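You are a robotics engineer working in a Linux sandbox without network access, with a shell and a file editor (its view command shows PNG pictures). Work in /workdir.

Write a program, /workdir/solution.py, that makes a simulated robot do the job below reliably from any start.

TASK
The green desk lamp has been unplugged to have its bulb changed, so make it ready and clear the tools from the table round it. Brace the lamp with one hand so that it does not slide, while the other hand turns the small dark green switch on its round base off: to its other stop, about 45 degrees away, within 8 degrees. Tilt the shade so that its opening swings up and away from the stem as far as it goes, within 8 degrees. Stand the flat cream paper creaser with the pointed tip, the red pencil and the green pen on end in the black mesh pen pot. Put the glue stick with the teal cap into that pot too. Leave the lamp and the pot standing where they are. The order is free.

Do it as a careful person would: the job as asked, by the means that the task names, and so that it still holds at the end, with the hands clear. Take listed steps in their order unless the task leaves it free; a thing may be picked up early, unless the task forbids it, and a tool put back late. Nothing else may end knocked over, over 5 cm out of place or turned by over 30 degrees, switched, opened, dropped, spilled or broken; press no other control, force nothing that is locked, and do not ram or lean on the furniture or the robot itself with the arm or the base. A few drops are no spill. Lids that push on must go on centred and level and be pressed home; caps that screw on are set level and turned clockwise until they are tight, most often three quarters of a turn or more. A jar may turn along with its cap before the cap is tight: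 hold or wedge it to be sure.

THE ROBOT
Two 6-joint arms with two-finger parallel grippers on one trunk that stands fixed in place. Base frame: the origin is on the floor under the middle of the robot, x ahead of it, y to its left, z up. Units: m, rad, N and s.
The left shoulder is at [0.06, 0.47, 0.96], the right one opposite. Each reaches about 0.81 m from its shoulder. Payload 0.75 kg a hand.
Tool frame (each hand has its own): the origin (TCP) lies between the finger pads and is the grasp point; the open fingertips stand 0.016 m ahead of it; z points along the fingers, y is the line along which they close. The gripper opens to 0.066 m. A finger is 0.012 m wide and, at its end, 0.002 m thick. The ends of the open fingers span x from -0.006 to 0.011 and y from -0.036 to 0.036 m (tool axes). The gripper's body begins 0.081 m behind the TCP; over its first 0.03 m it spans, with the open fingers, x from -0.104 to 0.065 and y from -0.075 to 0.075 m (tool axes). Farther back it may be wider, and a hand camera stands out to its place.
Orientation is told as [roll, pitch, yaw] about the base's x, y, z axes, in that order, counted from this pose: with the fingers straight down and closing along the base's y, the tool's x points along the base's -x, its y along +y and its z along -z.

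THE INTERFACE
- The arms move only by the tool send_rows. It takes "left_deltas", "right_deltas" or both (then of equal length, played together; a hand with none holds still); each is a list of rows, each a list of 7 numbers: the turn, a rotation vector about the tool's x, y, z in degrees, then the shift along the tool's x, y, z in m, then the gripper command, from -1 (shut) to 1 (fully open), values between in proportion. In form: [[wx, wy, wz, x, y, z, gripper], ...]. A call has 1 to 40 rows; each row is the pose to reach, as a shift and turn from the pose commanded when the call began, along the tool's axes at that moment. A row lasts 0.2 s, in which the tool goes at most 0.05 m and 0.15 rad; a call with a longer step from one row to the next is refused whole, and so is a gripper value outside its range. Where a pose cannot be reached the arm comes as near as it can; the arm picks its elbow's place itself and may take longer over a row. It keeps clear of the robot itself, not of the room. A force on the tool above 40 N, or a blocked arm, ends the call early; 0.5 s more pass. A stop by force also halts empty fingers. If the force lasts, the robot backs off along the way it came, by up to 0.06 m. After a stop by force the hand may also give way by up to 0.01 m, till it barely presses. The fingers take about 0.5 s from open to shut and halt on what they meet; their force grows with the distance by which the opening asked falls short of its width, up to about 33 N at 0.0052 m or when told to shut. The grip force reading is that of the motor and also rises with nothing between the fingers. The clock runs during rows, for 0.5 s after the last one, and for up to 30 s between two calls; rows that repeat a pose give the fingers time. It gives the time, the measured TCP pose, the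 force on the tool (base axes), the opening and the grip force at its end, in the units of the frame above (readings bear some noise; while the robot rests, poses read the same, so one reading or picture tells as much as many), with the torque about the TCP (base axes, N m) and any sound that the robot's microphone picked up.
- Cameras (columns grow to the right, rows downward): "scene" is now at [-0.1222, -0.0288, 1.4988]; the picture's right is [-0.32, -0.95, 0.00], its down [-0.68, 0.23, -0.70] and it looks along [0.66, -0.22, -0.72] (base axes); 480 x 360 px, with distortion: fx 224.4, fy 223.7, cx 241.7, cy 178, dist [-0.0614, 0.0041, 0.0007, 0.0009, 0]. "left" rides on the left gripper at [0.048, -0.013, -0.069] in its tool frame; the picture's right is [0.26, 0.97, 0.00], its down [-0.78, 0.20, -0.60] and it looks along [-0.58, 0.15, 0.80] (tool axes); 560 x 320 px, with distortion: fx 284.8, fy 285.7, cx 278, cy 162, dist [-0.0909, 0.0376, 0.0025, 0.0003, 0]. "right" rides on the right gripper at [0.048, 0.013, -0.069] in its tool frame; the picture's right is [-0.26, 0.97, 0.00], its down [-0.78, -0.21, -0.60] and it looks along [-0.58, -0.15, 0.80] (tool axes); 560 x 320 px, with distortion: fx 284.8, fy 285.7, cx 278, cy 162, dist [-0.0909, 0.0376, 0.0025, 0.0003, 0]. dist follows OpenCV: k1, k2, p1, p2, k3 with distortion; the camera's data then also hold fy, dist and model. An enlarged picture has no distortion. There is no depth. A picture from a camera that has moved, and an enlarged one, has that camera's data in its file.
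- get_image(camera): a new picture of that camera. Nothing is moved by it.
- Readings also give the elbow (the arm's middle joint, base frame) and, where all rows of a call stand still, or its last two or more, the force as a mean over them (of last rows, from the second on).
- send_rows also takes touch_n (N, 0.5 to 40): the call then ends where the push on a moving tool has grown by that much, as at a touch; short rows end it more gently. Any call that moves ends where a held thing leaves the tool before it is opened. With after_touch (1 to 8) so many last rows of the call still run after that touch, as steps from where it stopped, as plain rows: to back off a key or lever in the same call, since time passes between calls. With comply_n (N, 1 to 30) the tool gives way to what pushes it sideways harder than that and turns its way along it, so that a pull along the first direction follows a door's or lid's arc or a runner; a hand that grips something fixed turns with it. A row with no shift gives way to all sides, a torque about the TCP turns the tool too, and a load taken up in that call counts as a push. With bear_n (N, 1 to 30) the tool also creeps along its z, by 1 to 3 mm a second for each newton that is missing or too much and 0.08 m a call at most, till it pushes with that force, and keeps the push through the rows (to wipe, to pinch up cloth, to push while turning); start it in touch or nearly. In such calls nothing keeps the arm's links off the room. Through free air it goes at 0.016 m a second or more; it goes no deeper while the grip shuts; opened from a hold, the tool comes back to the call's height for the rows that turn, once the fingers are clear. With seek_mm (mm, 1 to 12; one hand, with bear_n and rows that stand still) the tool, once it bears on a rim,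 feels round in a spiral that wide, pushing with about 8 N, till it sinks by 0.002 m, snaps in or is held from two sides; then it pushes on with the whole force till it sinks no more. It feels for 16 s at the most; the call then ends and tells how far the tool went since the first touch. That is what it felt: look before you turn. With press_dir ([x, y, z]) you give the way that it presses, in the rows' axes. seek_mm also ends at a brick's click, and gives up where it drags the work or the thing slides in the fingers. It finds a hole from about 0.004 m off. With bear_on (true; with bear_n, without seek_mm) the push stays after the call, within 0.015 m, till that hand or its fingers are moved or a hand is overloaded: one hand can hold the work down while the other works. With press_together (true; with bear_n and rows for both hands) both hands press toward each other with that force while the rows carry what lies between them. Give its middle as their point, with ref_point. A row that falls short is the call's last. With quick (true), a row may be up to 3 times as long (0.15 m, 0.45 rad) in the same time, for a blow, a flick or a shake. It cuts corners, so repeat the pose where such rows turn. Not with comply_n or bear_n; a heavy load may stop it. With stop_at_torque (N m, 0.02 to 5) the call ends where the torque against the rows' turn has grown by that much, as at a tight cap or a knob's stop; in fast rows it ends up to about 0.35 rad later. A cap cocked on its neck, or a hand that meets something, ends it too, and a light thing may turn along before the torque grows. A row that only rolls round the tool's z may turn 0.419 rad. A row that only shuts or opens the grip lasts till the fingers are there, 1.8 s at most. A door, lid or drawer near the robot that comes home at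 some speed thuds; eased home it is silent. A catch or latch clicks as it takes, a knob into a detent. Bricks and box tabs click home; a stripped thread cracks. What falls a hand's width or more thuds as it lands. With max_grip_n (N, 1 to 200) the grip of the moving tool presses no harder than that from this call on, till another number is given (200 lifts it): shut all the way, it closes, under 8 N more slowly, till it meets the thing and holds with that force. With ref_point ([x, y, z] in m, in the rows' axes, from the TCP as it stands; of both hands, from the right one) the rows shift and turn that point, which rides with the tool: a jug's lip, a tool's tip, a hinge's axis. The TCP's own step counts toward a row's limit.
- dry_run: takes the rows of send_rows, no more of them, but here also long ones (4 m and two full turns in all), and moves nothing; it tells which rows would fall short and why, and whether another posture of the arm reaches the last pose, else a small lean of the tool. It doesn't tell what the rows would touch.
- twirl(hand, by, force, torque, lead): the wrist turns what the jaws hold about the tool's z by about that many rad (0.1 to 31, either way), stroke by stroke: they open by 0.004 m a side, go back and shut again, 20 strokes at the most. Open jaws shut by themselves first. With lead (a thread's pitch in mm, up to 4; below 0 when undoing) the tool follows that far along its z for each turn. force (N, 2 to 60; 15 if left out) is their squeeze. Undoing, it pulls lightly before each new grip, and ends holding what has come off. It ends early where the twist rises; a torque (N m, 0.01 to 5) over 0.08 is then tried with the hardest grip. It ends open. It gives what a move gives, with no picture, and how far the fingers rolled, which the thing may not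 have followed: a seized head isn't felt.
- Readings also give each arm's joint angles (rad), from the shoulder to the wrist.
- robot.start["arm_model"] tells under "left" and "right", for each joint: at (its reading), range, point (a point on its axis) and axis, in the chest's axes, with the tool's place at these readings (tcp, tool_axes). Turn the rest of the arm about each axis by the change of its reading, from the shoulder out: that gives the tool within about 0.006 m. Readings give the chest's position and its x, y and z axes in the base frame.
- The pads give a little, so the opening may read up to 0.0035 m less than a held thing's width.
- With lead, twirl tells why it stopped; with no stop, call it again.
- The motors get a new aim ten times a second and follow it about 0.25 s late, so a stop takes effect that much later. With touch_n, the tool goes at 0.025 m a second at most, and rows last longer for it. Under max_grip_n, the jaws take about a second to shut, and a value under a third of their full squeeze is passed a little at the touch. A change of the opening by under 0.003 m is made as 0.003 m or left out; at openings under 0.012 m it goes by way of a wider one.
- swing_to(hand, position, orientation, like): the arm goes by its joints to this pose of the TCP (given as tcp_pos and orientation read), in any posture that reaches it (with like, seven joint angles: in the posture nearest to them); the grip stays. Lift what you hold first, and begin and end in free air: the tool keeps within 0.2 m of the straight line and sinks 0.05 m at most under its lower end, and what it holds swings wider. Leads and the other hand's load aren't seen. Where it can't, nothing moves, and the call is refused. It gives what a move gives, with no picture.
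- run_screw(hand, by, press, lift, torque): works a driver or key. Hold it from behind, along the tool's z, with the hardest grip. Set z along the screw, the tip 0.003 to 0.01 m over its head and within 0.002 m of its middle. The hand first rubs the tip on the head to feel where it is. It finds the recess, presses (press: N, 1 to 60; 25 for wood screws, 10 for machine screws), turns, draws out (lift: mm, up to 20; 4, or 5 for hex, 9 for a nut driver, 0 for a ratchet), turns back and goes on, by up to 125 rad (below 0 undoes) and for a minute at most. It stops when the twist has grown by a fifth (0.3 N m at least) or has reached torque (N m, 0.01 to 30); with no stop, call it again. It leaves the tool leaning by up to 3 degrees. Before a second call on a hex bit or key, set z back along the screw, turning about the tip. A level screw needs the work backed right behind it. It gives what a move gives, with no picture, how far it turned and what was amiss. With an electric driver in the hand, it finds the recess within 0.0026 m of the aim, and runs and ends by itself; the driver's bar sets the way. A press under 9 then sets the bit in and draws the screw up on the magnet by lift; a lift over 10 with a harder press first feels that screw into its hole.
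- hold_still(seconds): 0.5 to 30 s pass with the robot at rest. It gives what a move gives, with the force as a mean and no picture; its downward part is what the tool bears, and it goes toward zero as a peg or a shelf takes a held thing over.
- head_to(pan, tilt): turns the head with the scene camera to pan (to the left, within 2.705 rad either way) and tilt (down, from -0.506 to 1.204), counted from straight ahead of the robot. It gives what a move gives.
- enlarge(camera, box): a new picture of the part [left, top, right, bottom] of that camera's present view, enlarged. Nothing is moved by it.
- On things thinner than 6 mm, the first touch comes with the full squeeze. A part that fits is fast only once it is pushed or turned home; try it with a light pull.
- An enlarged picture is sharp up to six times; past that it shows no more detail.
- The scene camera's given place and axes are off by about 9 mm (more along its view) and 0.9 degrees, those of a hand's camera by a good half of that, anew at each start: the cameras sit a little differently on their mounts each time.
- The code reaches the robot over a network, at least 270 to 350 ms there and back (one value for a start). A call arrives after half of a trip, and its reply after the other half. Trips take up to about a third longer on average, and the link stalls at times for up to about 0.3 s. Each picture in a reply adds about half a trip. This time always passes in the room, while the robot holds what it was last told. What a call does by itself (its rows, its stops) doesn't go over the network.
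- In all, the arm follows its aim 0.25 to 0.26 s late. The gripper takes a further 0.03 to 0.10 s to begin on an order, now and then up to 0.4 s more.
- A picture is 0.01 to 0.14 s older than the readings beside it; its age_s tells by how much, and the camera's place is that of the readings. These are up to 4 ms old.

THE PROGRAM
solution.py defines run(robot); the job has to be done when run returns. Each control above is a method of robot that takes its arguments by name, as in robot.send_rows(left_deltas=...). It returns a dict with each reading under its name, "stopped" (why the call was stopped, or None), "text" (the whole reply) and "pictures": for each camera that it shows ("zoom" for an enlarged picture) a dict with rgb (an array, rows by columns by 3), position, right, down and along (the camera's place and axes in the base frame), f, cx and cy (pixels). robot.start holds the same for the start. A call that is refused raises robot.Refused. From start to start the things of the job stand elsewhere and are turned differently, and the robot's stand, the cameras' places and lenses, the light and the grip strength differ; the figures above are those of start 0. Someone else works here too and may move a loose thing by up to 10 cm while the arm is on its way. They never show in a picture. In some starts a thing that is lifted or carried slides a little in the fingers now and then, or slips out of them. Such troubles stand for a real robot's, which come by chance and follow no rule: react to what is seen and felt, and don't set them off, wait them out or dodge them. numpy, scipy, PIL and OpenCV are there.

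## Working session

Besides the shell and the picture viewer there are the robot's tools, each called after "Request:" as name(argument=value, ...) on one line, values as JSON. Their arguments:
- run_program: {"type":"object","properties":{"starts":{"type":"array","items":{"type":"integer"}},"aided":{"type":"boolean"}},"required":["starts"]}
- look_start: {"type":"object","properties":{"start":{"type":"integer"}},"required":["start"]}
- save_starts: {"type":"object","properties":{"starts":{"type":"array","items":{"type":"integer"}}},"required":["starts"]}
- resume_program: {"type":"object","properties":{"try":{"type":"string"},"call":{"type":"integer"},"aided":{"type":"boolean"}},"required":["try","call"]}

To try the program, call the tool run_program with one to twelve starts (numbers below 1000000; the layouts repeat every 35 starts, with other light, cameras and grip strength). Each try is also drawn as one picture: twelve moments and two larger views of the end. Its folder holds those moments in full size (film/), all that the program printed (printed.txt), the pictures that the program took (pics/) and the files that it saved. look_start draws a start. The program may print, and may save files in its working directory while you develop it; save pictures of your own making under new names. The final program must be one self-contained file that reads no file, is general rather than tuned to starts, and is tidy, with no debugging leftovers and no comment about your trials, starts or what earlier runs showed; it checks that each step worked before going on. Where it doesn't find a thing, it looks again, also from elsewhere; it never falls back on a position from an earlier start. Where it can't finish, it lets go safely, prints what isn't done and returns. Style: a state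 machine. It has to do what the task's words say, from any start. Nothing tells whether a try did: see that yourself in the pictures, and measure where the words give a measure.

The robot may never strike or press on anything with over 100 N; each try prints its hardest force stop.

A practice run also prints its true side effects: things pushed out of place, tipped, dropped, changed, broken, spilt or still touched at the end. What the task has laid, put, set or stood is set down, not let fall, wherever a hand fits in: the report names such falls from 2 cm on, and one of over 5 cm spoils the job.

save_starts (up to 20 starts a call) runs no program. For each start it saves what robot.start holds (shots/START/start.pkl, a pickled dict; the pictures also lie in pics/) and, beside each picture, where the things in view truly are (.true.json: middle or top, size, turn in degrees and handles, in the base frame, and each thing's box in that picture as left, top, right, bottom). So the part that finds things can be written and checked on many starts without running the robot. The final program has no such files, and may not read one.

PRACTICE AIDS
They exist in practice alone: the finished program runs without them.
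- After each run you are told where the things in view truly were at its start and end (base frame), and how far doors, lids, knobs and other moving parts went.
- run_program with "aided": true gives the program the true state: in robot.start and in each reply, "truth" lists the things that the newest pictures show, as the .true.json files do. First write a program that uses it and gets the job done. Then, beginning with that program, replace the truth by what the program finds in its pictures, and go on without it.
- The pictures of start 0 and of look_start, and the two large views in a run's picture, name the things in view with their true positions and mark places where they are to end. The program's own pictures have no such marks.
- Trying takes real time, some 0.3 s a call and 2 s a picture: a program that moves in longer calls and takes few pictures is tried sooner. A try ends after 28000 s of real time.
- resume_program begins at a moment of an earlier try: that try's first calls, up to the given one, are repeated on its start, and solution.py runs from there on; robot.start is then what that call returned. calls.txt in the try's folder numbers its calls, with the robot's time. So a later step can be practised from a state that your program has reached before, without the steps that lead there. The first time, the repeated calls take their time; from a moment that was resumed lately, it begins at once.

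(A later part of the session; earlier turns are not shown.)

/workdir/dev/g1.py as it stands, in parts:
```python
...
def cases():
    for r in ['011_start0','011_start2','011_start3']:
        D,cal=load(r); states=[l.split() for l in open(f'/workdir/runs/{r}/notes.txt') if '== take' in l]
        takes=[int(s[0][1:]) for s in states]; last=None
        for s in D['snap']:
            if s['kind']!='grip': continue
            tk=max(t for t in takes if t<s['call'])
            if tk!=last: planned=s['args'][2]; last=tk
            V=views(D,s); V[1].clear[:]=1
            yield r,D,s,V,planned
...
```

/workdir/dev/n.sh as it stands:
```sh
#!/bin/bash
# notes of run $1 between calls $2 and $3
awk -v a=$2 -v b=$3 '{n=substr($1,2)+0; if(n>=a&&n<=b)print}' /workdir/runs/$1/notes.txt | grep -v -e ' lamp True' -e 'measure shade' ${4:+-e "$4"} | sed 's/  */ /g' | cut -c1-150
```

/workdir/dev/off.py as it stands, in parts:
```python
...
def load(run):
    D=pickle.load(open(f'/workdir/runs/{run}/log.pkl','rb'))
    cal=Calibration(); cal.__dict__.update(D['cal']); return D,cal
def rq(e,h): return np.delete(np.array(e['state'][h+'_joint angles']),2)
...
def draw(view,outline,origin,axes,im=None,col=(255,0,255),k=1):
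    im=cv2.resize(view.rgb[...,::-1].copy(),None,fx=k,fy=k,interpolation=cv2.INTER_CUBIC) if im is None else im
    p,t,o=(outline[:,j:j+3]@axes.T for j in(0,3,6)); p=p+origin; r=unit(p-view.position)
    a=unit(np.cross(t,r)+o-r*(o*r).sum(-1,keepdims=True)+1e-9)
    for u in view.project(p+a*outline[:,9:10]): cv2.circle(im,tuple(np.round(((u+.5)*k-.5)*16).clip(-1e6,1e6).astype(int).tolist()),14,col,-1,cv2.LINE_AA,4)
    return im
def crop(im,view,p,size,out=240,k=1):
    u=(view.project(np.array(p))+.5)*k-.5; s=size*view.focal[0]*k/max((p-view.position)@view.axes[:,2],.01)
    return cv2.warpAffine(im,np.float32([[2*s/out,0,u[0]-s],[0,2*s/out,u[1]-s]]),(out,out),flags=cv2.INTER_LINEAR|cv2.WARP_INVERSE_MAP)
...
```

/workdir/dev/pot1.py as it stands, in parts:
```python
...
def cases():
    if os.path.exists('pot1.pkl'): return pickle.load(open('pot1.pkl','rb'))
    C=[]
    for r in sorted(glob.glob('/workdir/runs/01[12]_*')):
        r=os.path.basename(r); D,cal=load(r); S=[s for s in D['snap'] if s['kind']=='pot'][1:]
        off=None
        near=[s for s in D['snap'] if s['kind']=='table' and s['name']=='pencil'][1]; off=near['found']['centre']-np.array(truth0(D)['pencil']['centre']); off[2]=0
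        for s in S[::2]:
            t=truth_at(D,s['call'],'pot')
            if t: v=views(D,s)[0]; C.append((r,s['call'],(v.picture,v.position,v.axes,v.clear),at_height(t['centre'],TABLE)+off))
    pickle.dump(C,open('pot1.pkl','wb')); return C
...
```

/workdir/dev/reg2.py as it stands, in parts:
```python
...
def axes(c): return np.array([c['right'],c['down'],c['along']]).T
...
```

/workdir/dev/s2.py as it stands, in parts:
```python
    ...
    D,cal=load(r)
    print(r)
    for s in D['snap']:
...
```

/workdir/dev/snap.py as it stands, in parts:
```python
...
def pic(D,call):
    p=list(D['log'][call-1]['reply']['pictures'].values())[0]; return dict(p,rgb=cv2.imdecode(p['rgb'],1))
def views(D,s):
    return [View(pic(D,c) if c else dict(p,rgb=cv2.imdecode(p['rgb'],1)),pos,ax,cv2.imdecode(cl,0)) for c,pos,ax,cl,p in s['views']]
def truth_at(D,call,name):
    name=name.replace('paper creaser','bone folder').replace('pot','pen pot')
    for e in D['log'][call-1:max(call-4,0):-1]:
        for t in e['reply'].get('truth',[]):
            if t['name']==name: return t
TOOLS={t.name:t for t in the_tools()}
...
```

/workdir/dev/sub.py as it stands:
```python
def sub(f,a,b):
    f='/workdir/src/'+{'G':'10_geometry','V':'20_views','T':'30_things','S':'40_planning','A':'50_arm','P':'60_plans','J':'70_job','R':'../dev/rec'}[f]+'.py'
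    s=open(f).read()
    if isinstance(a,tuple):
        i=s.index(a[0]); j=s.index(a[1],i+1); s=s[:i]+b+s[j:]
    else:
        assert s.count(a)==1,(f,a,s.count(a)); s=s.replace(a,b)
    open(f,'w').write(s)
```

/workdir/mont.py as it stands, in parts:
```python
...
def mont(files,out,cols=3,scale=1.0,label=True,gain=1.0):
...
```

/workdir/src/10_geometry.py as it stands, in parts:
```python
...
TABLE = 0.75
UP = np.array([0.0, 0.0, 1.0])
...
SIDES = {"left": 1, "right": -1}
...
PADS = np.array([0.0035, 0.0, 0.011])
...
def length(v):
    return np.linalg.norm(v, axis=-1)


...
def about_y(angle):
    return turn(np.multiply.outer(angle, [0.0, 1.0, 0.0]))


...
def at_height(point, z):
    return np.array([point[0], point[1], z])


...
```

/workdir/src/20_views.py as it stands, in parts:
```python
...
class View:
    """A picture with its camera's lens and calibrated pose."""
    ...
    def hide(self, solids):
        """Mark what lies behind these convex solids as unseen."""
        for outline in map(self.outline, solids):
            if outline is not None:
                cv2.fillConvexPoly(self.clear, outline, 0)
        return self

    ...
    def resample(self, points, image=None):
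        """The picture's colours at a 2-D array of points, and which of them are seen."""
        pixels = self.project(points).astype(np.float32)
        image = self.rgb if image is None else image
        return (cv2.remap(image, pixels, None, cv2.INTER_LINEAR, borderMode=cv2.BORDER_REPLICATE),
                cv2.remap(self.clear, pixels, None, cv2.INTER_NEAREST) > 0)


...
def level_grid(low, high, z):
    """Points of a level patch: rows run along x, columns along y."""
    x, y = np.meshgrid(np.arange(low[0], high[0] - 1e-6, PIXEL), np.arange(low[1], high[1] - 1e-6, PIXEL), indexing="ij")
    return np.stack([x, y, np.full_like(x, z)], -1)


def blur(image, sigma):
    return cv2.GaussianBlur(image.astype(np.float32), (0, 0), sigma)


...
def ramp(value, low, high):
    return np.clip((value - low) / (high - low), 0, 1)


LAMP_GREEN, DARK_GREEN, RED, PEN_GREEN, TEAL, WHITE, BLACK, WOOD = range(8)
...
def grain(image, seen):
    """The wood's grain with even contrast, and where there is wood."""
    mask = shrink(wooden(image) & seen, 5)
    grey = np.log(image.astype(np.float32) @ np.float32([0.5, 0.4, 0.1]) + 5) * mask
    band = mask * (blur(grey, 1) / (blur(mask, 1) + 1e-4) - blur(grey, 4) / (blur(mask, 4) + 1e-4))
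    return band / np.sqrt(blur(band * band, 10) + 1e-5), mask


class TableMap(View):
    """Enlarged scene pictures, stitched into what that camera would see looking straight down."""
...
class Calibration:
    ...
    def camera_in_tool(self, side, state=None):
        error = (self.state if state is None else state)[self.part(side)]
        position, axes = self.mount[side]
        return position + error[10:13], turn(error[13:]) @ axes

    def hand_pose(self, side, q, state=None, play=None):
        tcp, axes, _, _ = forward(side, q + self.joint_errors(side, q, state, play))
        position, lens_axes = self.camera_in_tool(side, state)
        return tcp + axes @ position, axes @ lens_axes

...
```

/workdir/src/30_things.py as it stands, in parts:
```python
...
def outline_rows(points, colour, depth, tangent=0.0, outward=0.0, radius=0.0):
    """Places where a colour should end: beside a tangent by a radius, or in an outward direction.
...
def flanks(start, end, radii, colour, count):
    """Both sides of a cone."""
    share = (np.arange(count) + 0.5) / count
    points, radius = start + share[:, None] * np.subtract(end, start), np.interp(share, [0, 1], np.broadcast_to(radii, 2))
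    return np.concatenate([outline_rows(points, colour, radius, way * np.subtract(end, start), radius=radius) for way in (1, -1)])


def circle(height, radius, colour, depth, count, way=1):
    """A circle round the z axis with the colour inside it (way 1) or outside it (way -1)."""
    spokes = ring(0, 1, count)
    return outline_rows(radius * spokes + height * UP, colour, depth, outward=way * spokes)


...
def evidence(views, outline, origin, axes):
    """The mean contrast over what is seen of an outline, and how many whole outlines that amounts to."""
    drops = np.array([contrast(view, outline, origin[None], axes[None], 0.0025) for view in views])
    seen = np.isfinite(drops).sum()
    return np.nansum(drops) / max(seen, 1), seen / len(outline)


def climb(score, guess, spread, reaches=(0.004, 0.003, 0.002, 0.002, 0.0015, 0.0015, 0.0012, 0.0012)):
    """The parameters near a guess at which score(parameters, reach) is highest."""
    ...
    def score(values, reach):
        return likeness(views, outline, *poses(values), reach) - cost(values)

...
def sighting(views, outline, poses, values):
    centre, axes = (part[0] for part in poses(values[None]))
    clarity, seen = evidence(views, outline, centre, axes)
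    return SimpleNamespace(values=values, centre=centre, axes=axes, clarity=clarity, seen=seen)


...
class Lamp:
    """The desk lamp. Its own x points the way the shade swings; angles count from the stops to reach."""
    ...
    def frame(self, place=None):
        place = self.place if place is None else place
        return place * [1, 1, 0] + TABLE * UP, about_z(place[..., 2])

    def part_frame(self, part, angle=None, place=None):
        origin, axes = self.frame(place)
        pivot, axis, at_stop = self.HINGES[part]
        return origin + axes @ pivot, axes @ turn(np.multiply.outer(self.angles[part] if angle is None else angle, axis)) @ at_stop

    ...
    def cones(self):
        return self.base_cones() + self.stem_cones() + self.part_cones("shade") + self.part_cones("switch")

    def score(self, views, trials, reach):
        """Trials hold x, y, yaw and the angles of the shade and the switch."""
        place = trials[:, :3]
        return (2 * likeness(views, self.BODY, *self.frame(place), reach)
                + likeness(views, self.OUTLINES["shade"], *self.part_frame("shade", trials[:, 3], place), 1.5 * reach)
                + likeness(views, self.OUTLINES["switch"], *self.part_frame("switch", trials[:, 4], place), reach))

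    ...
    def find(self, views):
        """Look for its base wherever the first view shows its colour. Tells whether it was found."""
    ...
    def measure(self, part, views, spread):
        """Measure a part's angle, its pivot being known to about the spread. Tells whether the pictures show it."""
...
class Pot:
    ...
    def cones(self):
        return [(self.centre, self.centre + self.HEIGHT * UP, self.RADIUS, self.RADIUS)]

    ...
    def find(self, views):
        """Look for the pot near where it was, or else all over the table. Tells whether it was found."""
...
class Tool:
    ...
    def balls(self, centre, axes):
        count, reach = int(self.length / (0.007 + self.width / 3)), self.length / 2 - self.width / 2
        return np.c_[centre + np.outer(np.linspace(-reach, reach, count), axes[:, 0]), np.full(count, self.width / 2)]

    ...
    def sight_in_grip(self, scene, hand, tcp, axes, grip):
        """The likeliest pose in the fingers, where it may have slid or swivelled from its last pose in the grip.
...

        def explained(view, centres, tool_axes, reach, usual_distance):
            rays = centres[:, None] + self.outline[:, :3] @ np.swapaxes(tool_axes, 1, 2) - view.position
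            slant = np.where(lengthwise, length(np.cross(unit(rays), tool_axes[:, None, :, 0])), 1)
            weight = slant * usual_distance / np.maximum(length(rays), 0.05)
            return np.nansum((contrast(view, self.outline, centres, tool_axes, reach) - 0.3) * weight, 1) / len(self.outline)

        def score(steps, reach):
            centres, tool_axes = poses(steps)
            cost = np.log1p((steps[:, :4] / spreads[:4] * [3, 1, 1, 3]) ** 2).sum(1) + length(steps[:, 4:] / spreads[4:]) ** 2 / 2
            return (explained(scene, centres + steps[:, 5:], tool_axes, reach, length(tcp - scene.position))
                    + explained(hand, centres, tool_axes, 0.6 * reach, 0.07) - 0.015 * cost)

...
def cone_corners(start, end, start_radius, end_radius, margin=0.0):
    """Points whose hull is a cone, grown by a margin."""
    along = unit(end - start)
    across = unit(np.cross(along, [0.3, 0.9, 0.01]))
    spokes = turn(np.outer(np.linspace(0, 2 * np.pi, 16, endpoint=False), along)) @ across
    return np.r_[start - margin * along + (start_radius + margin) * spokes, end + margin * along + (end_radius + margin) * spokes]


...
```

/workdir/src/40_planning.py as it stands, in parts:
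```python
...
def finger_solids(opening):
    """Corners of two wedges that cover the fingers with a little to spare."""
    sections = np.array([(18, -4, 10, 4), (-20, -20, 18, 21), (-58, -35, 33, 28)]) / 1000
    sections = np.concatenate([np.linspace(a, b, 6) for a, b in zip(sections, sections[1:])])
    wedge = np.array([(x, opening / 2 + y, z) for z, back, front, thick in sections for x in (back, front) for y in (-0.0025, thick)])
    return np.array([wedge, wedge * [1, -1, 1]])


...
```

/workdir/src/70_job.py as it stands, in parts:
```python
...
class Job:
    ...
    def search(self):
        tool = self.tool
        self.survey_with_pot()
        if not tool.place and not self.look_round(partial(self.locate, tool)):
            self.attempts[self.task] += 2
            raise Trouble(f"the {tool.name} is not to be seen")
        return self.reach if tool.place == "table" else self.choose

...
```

```bash
cd /workdir/dev && python3 - <<'E'
from sub import sub
sub('V','LAMP_GREEN, DARK_GREEN, RED, PEN_GREEN, TEAL, WHITE, BLACK, WOOD','LAMP_GREEN, DARK_GREEN, RED, PEN_GREEN, TEAL, WHITE, BLACK, GREY')
sub('V','ramp(green, -0.12, -0.25) * ramp(blue, -0.15, -0.35)]','ramp(b - r, -0.7, 0.0) * ramp(g - level, 0.7, 0.3)]')
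sub('T','''circle(2, 39, BLACK, 8, 36), circle(96, 40, BLACK, 1.5, 24), circle(96, 36.5, BLACK, 1.5, 24, -1),
                    flanks(0 * UP, 96 * UP, 39, BLACK, 8)]''','''circle(2, 39, GREY, 8, 36), circle(96, 40, GREY, 1.5, 24), circle(96, 36.5, GREY, 1.5, 24, -1),
                    flanks(0 * UP, 96 * UP, 39, GREY, 8)]''')
sub('T','best.clarity < 0.12 or best.seen < 0.4','best.clarity < 0.14 or best.seen < 0.5')
sub('T','''        values = search(score, trials, [0.002, 0.001, 0.0015, 0.03, 0.01, 0.002, 0.002, 0.002])
        return sighting([scene, hand], self.outline, poses, values)
''','''        fine = np.array([0.002, 0.001, 0.0015, 0.03, 0.01, 0.002, 0.002, 0.002])
        still, moved = climb(score, 0 * fine, fine / [2, 1, 1, 3, 1, 1, 1, 1]), search(score, trials, fine)
        gain = np.diff(score(np.array([still, moved]), 0.002))[0]
        r = sighting([scene, hand], self.outline, poses, moved); r.gain=gain; r.still=still
        return r
''')
E
grep -n WOOD ../src/*; cat > g3.py <<'E'
from snap import *
import os
for r in sorted(glob.glob('/workdir/runs/01[12]_*'))[int(sys.argv[1])::2]:
    r=os.path.basename(r); D,cal=load(r); takes=[int(l.split()[0][1:]) for l in open(f'/workdir/runs/{r}/notes.txt') if '== take' in l]; last=None
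    S=[s for s in D['snap'] if s['kind']=='pot']; P=Pot(); V=views(D,S[0])[:1]; ok=P.find(V); print(r,'pot',ok,(P.centre-S[0]['found']['centre'])*1000,np.round(evidence(V,P.OUTLINE,P.centre,np.eye(3)),2))
    rng=np.random.default_rng(0); G=[]
    for s in D['snap']:
        if s['kind']=='pot': P.centre=s['found']['centre']
        if s['kind']!='grip': continue
        tk=max(t for t in takes if t<s['call'])
        if tk!=last: planned=s['args'][2]; last=tk
        V=views(D,s); V[1].clear[:]=1; tcp,axes,_=s['args']; T=TOOLS[s['name']]
        t=truth_at(D,s['call'],'pot')
        if t: P.centre=at_height(t['centre'],TABLE)
        if tcp[2]<.93: V[0].hide([cone_corners(*P.cones()[0])])
        f=T.sight_in_grip(*V,tcp,axes,planned); d=length(T.balls(f.centre,f.axes)-T.balls(tcp+axes@planned[0],axes@planned[1])).max()*1000
        if d>7: print('  ',s['call'],s['name'],'moved %.0f gain %.3f'%(d,f.gain),np.round(f.values*[1e3,1e3,1e3,57,57,1e3,1e3,1e3]).astype(int),np.round(f.still*[1e3,1e3,1e3,57,57,1e3,1e3,1e3]).astype(int)[:4],'scene %.2f'%evidence(V[:1],T.outline,f.centre,f.axes)[1])
        elif rng.uniform()<.4:
            R=about_y(rng.choice([-1,1])*rng.uniform(.12,.3)); g=(PADS+R@(planned[0]-PADS+rng.uniform(-.012,.012)*planned[1][:,0]),R@planned[1])
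            f2=T.sight_in_grip(*V,tcp,axes,g); G.append('%.2f/%.0f'%(f2.gain,1000*length(T.balls(f.centre,f.axes)-T.balls(f2.centre,f2.axes)).max()))
    print('   sim',*G)
E
python3 g3.py 0 > /tmp/a & python3 g3.py 1 > /tmp/b; wait; cat /tmp/a /tmp/b
```

```text
011_start0 pot True [3.761 0.964 0.   ] [0.25 1.  ]
   219 pen moved 22 gain 0.051 [ 1  0  2 13  0  0  0  1] [0 0 1 0] scene 0.53
   sim 0.02/3 0.21/0 0.08/5 0.08/1 0.49/0 0.02/9 0.13/2 0.19/2
011_start3 pot True [5.029 2.678 0.   ] [0.27 1.  ]
   sim 0.14/0 0.84/0 0.14/1 0.06/2
012_start1 pot True [2.823 5.193 0.   ] [0.25 1.  ]
   50 glue stick moved 8 gain 0.001 [3 0 2 5 1 0 0 0] [2 0 2 2] scene 0.08
   218 paper creaser moved 12 gain 0.028 [ 0  0  1 -5  1 -3 -1 -3] [ 3  2  2 -1] scene 0.79
   sim 0.00/11 0.39/1
012_start3 pot True [5.034 2.252 0.   ] [0.25 1.  ]
   234 pencil moved 15 gain 0.000 [ 0  0  1 -6 -1  0 -1  0] [0 0 0 0] scene 0.21
   sim -0.00/0 0.44/0 0.08/0 0.31/0
012_start5 pot True [5.099 3.856 0.   ] [0.26 1.  ]
   180 paper creaser moved 17 gain 0.022 [ 0  0  1 -7 -1 -2  1  0] [ 0  1  2 -5] scene 0.68
   232 pencil moved 9 gain 0.012 [ 2  0 -3  2 -1 -1  1 -2] [ 2  0 -2  2] scene 0.85
   235 pencil moved 9 gain 0.005 [ 2  0 -3  3 -1 -2  0 -2] [ 1  0 -1  3] scene 0.82
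   sim 0.15/2 -0.01/31 0.01/29 0.04/1 0.01/1
012_start7 pot True [5.692 1.821 0.   ] [0.21 1.  ]
   68 glue stick moved 24 gain 0.039 [  2  -1  -3 -18   0  -1   0   0] [ 1  0  1 -2] scene 0.13
   sim 0.10/1 0.34/7 0.50/0 0.16/1 0.36/1
011_start2 pot True [3.847 2.909 0.   ] [0.18 1.  ]
   sim 0.07/5
012_start0 pot True [3.784 0.894 0.   ] [0.25 1.  ]
   59 glue stick moved 9 gain 0.003 [ 5 -1  3  4  0  0  0  0] [ 5 -1  2  3] scene 0.00
   153 pen moved 15 gain 0.024 [ 2  1 -1 -8  0  0 -1  1] [ 1  1 -2 -1] scene 0.00
   188 paper creaser moved 7 gain 0.023 [-1  0 -6 -5  1  2  2  3] [-1  1 -4 -1] scene 0.08
   195 paper creaser moved 58 gain 0.547 [ -2   1   1 -25   0  -2   1   1] [ 0  1 -5 -1] scene 0.61
   222 paper creaser moved 51 gain 0.052 [ -5   0   0 -22   1   0   0   0] [-3  0 -5  0] scene 0.24
   229 paper creaser moved 50 gain 0.114 [ -4   0   0 -22   0   0   0   0] [-3  0 -3 -1] scene 0.16
   305 paper creaser moved 28 gain 0.208 [ -2   0  -1 -13   0  -2   0  -2] [-2  0 -4 -1] scene 0.68
   308 paper creaser moved 29 gain 0.240 [ -2   0  -2 -13   0  -3   0  -3] [-2 -2 -3 -1] scene 0.76
   315 paper creaser moved 18 gain 0.040 [-2  0 -1 -8 -1 -1  1  0] [-2  0 -4 -1] scene 0.21
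   sim 0.02/3 0.66/1 0.07/0 0.19/1
012_start2 pot True [3.891 2.796 0.   ] [0.18 1.  ]
   61 glue stick moved 25 gain 0.004 [  5   1  -4 -18   0   0   0   0] [ 4  0  1 -1] scene 0.00
   74 glue stick moved 26 gain 0.017 [  4   1  -4 -19   0   0   0   0] [2 1 1 0] scene 0.00
   86 glue stick moved 26 gain 0.012 [  4   1  -3 -19   0   0   0   0] [2 1 1 0] scene 0.00
   186 pen moved 9 gain 0.008 [-2  2 -3  3  0 -2  1 -2] [1 1 0 2] scene 0.81
   189 pen moved 8 gain 0.005 [-2  2 -4  2  0 -1  2 -1] [1 1 0 2] scene 0.88
   271 pencil moved 11 gain -0.020 [-5  1  8  1  0  2  2  0] [-1  0  2  1] scene 0.85
   sim -0.01/9 0.46/0 0.35/0 0.02/4
012_start4 pot True [3.462 1.606 0.   ] [0.26 1.  ]
   235 pen moved 7 gain 0.024 [-1  2 -3  2  0 -1  0  0] [-1  2 -3  1] scene 0.75
   sim 0.10/1 0.19/0 0.18/0 0.02/1
012_start6 pot True [4.525 2.535 0.   ] [0.31 1.  ]
   sim 0.00/7 0.63/0 0.50/0 0.08/6 -0.00/46
```

```bash
cd /workdir/dev && python3 - <<'E'
from sub import sub
sub('T','def explained(view, centres, tool_axes, reach, usual_distance):','def explained(view, centres, tool_axes, reach, usual_distance, least):')
sub('T','reach) - 0.3) * weight','reach) - least) * weight')
sub('T','length(tcp - scene.position))','length(tcp - scene.position), 0.05)')
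sub('T','0.6 * reach, 0.07) - 0.015','0.6 * reach, 0.07, 0.3) - 0.015')
s=open('g3.py').read()
s=s.replace("        if tcp[2]<.93: V[0].hide([cone_corners(*P.cones()[0])])\n","").replace("if d>7:","if d>9 and f.gain>.015 or f.gain>.03:").replace("V=views(D,S[0])[:1]; ok=P.find(V); print(r,'pot',ok,(P.centre-S[0]['found']['centre'])*1000,np.round(evidence(V,P.OUTLINE,P.centre,np.eye(3)),2))","print(r)")
open('g3.py','w').write(s)
E
python3 g3.py 0 > /tmp/a & python3 g3.py 1 > /tmp/b; wait; cat /tmp/a /tmp/b | sed 's/  */ /g'
```

```text
011_start0
 219 pen moved 23 gain 0.082 [ 1 0 2 13 0 0 0 0] [0 0 2 0] scene 0.53
 sim 0.02/3 0.21/1 0.10/5 0.13/1 0.46/0 0.02/4 0.13/3 0.17/0
011_start3
 55 glue stick moved 3 gain 0.042 [ 2 0 2 0 0 -1 -1 -2] [2 0 2 0] scene 0.50
 sim 0.12/0 0.33/0 0.24/0 0.22/6
012_start1
 223 paper creaser moved 8 gain 0.081 [ 2 4 -1 -3 1 -3 -1 -2] [ 0 1 1 -2] scene 0.74
 sim 0.00/7 0.02/0 0.31/1
012_start3
 147 pen moved 5 gain 0.035 [-1 1 1 -2 -1 2 -3 0] [ 0 1 -1 -1] scene 0.75
 sim 0.01/7 0.26/0 0.22/2 0.11/1
012_start5
 180 paper creaser moved 17 gain 0.023 [ 1 0 1 -7 -1 -2 1 0] [ 1 1 1 -5] scene 0.71
 235 pencil moved 9 gain 0.031 [ 2 0 -3 3 -1 -2 0 -2] [ 2 0 -2 3] scene 0.82
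 sim 0.15/3 0.04/11 0.55/0 0.04/1 0.06/2
012_start7
 68 glue stick moved 22 gain 0.048 [ 2 -1 -2 -17 0 0 -1 -1] [ 1 0 1 -2] scene 0.13
 sim 0.05/2 0.31/8 0.60/0 0.04/1 0.39/1
011_start2
 sim 0.06/4
012_start0
 153 pen moved 25 gain 0.255 [ 2 1 0 -14 1 -3 -1 -1] [ 2 0 4 -2] scene 0.78
 188 paper creaser moved 36 gain 0.049 [ -2 0 -4 -17 1 0 0 1] [-1 0 -6 0] scene 0.55
 195 paper creaser moved 58 gain 0.565 [ -2 1 1 -24 0 -2 1 1] [ 0 1 -5 -1] scene 0.61
 222 paper creaser moved 51 gain 0.109 [ -5 0 0 -22 1 0 0 0] [-3 0 -4 0] scene 0.39
 229 paper creaser moved 50 gain 0.084 [ -4 0 0 -22 0 0 0 0] [-3 0 -4 -1] scene 0.16
 264 pencil moved 2 gain 0.031 [ 1 -1 0 -1 0 -2 0 -2] [ 1 -1 1 -1] scene 0.82
 305 paper creaser moved 28 gain 0.188 [ -2 0 -1 -13 0 -2 0 -2] [-2 -1 -2 -1] scene 0.68
 308 paper creaser moved 30 gain 0.211 [ -2 0 -1 -13 0 -4 0 -2] [-2 -2 -3 0] scene 0.79
 315 paper creaser moved 30 gain 0.121 [ -3 0 1 -13 0 -1 1 -1] [-2 1 -4 0] scene 0.68
 sim 0.00/3 0.24/3 0.42/0 0.14/0
012_start2
 74 glue stick moved 52 gain 0.028 [ 1 2 -5 -41 0 -1 -2 -1] [ 2 1 1 -1] scene 0.55
 250 paper creaser moved 4 gain 0.046 [-2 0 -1 0 1 1 0 0] [0 1 0 0] scene 0.84
 sim 0.00/10 0.33/1 0.34/1 0.29/0 0.14/1 0.06/1
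012_start4
 296 paper creaser moved 7 gain 0.032 [ 6 0 1 0 0 -1 1 1] [ 1 -1 2 0] scene 0.82
 sim 0.12/0 0.17/1 0.41/0 0.21/4
012_start6
 168 pen moved 5 gain 0.032 [ 0 1 -1 2 0 -3 2 -2] [ 0 1 -1 1] scene 0.75
 sim 0.01/6 0.65/0 0.18/0 0.34/7
```

```bash
cd /workdir && grep -h 'measure switch' runs/012*/notes.txt | cut -c1-50 | tr '\n' ';'; echo; grep -e 'lamp True' runs/012_start5/notes.txt | head -2; dev/n.sh 012_start4 94 122 ' table \| open \|inpot\|look\|pot T'; for s in 1 3 5; do grep 'measure shade' runs/012_start$s/notes.txt | cut -d' ' -f7- | tr '\n' ';'; echo; done;  dev/n.sh 012_start5 100 132 ' table \| open \|inpot\|look\|pot T' | head -16
```

```text
#92   measure switch True 3.63 0.20;#95   measure switch True 7.97 -0.00;#127   measure switch True 3.77 -0.00;#121   measure switch True 3.71 -0.00;#90   measure switch True 0.58 -0.00;#121   measure switch True 5.73 -0.00;#155   measure switch True 9.01 -0.00;#183   measure switch True 0.38 -0.00;#92   measure switch True -0.29 -0.00;#114   measure switch True -29.67 -0.00;#127   measure switch True 3.59 -0.00;
#62   lamp True [590,-51] -6.24 T[587,-47,939] y-7 t0
#66   lamp True [590,-51] -6.24 T[587,-47,939] y-7 t0
#94 == choose glue stick t254 cpu62
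#94 == brace switch t254 cpu62
#94 push r az45 t30 0.92 [0. 0.] brace l az-36 t70 1.98 [546,-39,834]
#97 l [502,-9,851] miss [-2,0,-1] F10 n4
#99 offset [1,0,3]
#100 l [547,-41,838] miss [0,0,2] F7 n9
#101 l [548,-41,839] miss [1,0,2] F1 n2
#102 l [548,-41,839] miss [1,0,2] F3 n2
#103 l [547,-41,838] miss [1,0,1] F2 n2
#104 == push switch t287 cpu64
#106 r [575,-105,867] miss [0,1,3] F6 n2
#108 offset [-4,-1,-2]
#109 r [593,-87,816] miss [0,-1,2] F21 n9
#110 r [594,-86,813] miss [2,1,-1] F12 n2
#111 r [592,-87,811] miss [0,-1,-4] F6 n2
#112 r [592,-87,812] miss [-1,-1,-2] F5 n2
#113 r [605,-83,810] miss [0,1,-1] F5 n2
#114 r [612,-82,808] miss [0,1,-1] F11 n2
#115 r [617,-81,809] miss [0,1,5] F13 n2
#116 r [619,-79,801] miss [-1,2,7] F7 n2
#117 r [621,-78,802] miss [0,5,10] F7 n2
#118 r [614,-78,808] miss [1,1,2] F25 n9
#119 r [595,-97,857] miss [0,0,1] F6 n9
#119 == check_part switch t331 cpu65
#121 offset [-3,-1,2]
#121 measure switch True 5.73 -0.00
#122 r [300,-470,1161] miss [0,0,3] F13 n2
#122 == review switch t340 cpu66
36.17 0.00;34.45 0.00;34.31 0.00;33.71 0.50;34.26 1.20;-0.24 -34.90;0.95 -31.60;1.07 -31.60;1.18 -31.60;1.09 -31.60;1.05 -31.60;
35.15 0.00;35.38 0.00;35.27 0.00;36.08 0.60;2.83 -30.90;3.63 -30.70;4.00 -30.70;4.02 -30.70;4.09 -30.70;4.21 -30.70;
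36.06 0.00;42.34 7.10;42.44 7.10;42.48 7.10;42.49 7.10;43.11 7.50;1.16 -31.60;3.29 -30.90;3.33 -30.90;3.65 -30.90;3.71 -30.90;3.81 -30.90;3.83 -30.90;3.61 -30.90;
#100 == choose switch t292 cpu79
#100 == brace shade t292 cpu79
#100 push r az0 t75 -0.88 [-0.03 0. ] brace l az-60 t80 4.09 [590,-40,927]
#102 l [564,7,937] miss [1,-1,0] F5 n2
#104 offset [0,-2,0]
#105 l [591,-43,929] miss [0,0,2] F7 n9
#106 l [589,-45,927] miss [-1,-1,0] F5 n2
#107 l [589,-45,927] miss [-1,-1,0] F2 n2
#108 l [590,-44,929] miss [-1,-1,2] F1 n2
#109 == push shade t323 cpu83
#112 r [516,-36,1039] miss [0,0,-5] F12 n3
#114 offset [-4,-3,1]
#115 r [567,-40,1036] miss [0,0,5] F4 n9
#116 r [567,-40,1033] miss [0,0,2] F5 n2
#117 r [566,-42,1032] miss [0,-1,1] F10 n2
#118 r [567,-41,1032] miss [0,-1,1] F8 n2
```

```bash
cd /workdir/dev; rm -f ../v/a.png; python3 -c "
from snap import *
ims=[]
for r,call in [('012_start1',95),('012_start4',155),('012_start4',121),('012_start6',114)]:
    D,cal=load(r); s=[s for s in D['snap'] if s['call']==call and s['kind']=='part'][0]
    L=Lamp(); L.place=s['place']; c,a=L.part_frame('switch',0.)
    for v in views(D,s):
        k=3 if v.size[0]==560 else 2
        im=draw(v,L.OUTLINES['switch'],c,a,k=k); im=draw(v,L.BODY,*L.frame(),im,col=(255,255,0),k=k); ims.append((255*(crop(im,v,c+.02*a[:,2],.045,280,k)/255.)**.7).astype(np.uint8))
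mont(ims,'/workdir/v/a.png',4)
"
```

```text
(no output)
```

View /workdir/v/a.png

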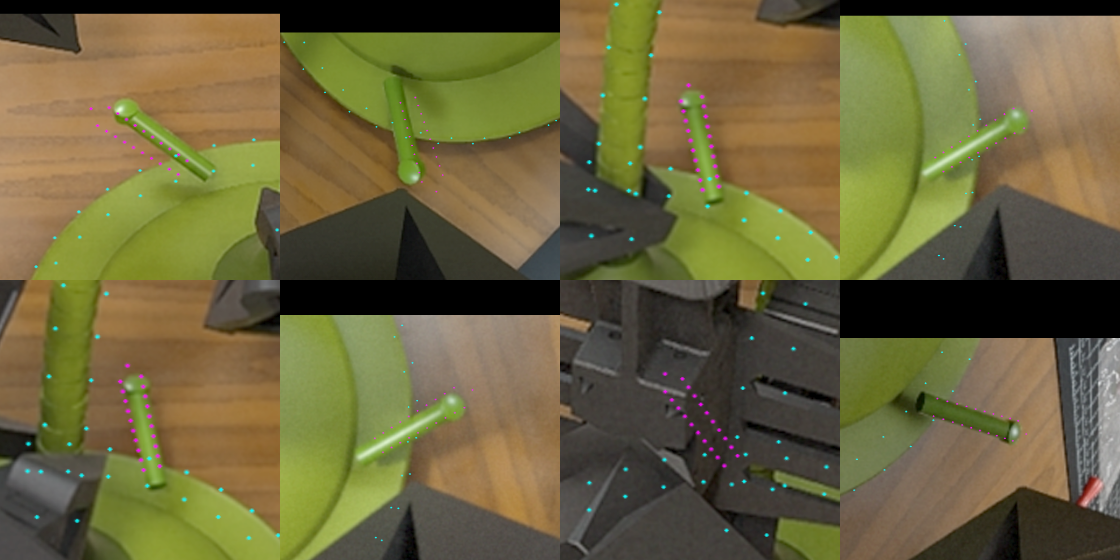

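```bash
cd /workdir/dev; cat > s3.py <<'E'
from snap import *
import os,re
old=Lamp.OUTLINES['switch']
def lever(col): return np.r_[flanks(2*UP,32*UP,2.8,col,8),flanks(35*UP,37*UP,3.8,col,2),outline_rows([39.5*UP]*3,col,6,outward=UP)]
O=[old,lever(DARK_GREEN),np.r_[lever(DARK_GREEN),lever(LAMP_GREEN)]]
for r in sorted(glob.glob('/workdir/runs/01[12]_*')):
    r=os.path.basename(r); D,cal=load(r); N=open(f'/workdir/runs/{r}/notes.txt').read()
    P=[(int(a),np.array([int(x)/1e3,int(y)/1e3,np.radians(float(w)-90)])) for a,x,y,w in re.findall(r'#(\d+) +lamp True \[(-?\d+),(-?\d+)\] (\S+)',N)]
    for s in D['snap']:
        if s['kind']=='part' and s['name']=='switch':
            V=views(D,s); out=[]
            for o in O:
                L=Lamp(); L.place=[p for c,p in P if c<s['call']-2][-1]; Lamp.OUTLINES['switch']=o
                ok=L.measure('switch',V,.002); out.append(round(np.degrees(L.angles['switch']),1) if ok else None)
            c,a=L.part_frame('switch')
            print(r,s['call'],*out,[np.round(evidence([v],o,c,a),2).tolist() for v in V])
E
python3 s3.py
```

```text
011_start0 98 -1.1 -3.6 -1.9 [[0.07, 1.0], [0.03, 1.0]]
011_start0 128 0.1 1.1 0.6 [[0.0, 0.0], [0.61, 0.7]]
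011_start0 160 0.6 1.8 -3.0 [[0.0, 0.0], [0.57, 0.7]]
011_start0 361 1.0 1.8 1.6 [[0.34, 0.87], [0.45, 1.0]]
011_start2 114 2.9 4.1 5.6 [[0.38, 1.0], [0.34, 1.0]]
011_start2 145 0.7 0.9 -2.1 [[0.44, 1.0], [0.43, 1.0]]
011_start3 120 1.8 0.4 0.3 [[0.33, 1.0], [0.39, 0.83]]
011_start3 150 0.1 0.1 -0.6 [[0.32, 1.0], [0.25, 0.87]]
012_start0 92 3.1 3.1 0.1 [[0.35, 1.0], [0.36, 1.0]]
012_start1 95 -0.0 1.9 2.3 [[0.52, 1.0], [0.56, 0.74]]
012_start1 127 4.3 3.2 3.8 [[0.41, 0.91], [0.64, 1.0]]
012_start2 121 3.1 3.6 -0.4 [[0.31, 1.0], [0.12, 1.0]]
012_start3 90 -0.2 -0.1 -0.3 [[0.33, 0.96], [0.38, 0.83]]
012_start4 121 0.4 -2.7 -5.7 [[0.36, 1.0], [0.38, 1.0]]
012_start4 155 -0.6 -2.6 -6.9 [[0.4, 1.0], [0.34, 1.0]]
012_start4 183 0.6 -2.9 -3.5 [[0.67, 1.0], [0.65, 0.96]]
012_start5 92 0.3 0.4 0.4 [[0.24, 0.74], [0.31, 1.0]]
012_start6 114 -31.7 -6.6 -16.4 [[0.0, 0.0], [0.61, 1.0]]
012_start7 127 1.2 -4.0 -2.5 [[0.51, 1.0], [0.32, 1.0]]
```

```bash
cd /workdir/dev; cat > s4.py <<'E'
from snap import *
ims=[]
for k in (0,1,2,4,5,7):
    r=f'012_start{k}'; D,cal=load(r)
    s=[s for s in D['snap'] if s['kind']=='pot'][1]; M=views(D,s)[0]; P=level_grid(TableMap.LOW,TableMap.HIGH,TABLE); G=grain(M.rgb,M.clear>0)[0]
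    agree=0
    for j,e in enumerate(D['log'][:s['call']]):
        if e['control']=='get_image' and e['kw']['camera'] in SIDES and D['log'][j+1]['control']!='get_image':
            h=e['kw']['camera']; q=rq(e,h); p=pic(D,j+1); cal.state=D['log'][s['call']-1]['cal'][0]; play=D['log'][j+1]['cal'][1][SIDES[h]]
            clear=View(p,*cal.camera_in_tool(SIDES[h])).hide(finger_solids(.066)).clear
            v=View(p,*cal.hand_pose(SIDES[h],q,None,play),clear)
            agree=np.maximum(agree,blur(grain(*v.resample(P))[0]*G,10))
    im=(255*(M.rgb[...,::-1]/255.)**.7).astype(np.uint8); m=agree>.45; im[m]=im[m]*.6+[100,0,0]
    ims.append(cv2.resize(im[:450,100:-100][::-1,::-1],None,fx=.6,fy=.6,interpolation=cv2.INTER_AREA))
mont(ims,'/workdir/v/a.png',2)
E
rm -f ../v/a.png; python3 s4.py
```

```text
(no output)
```

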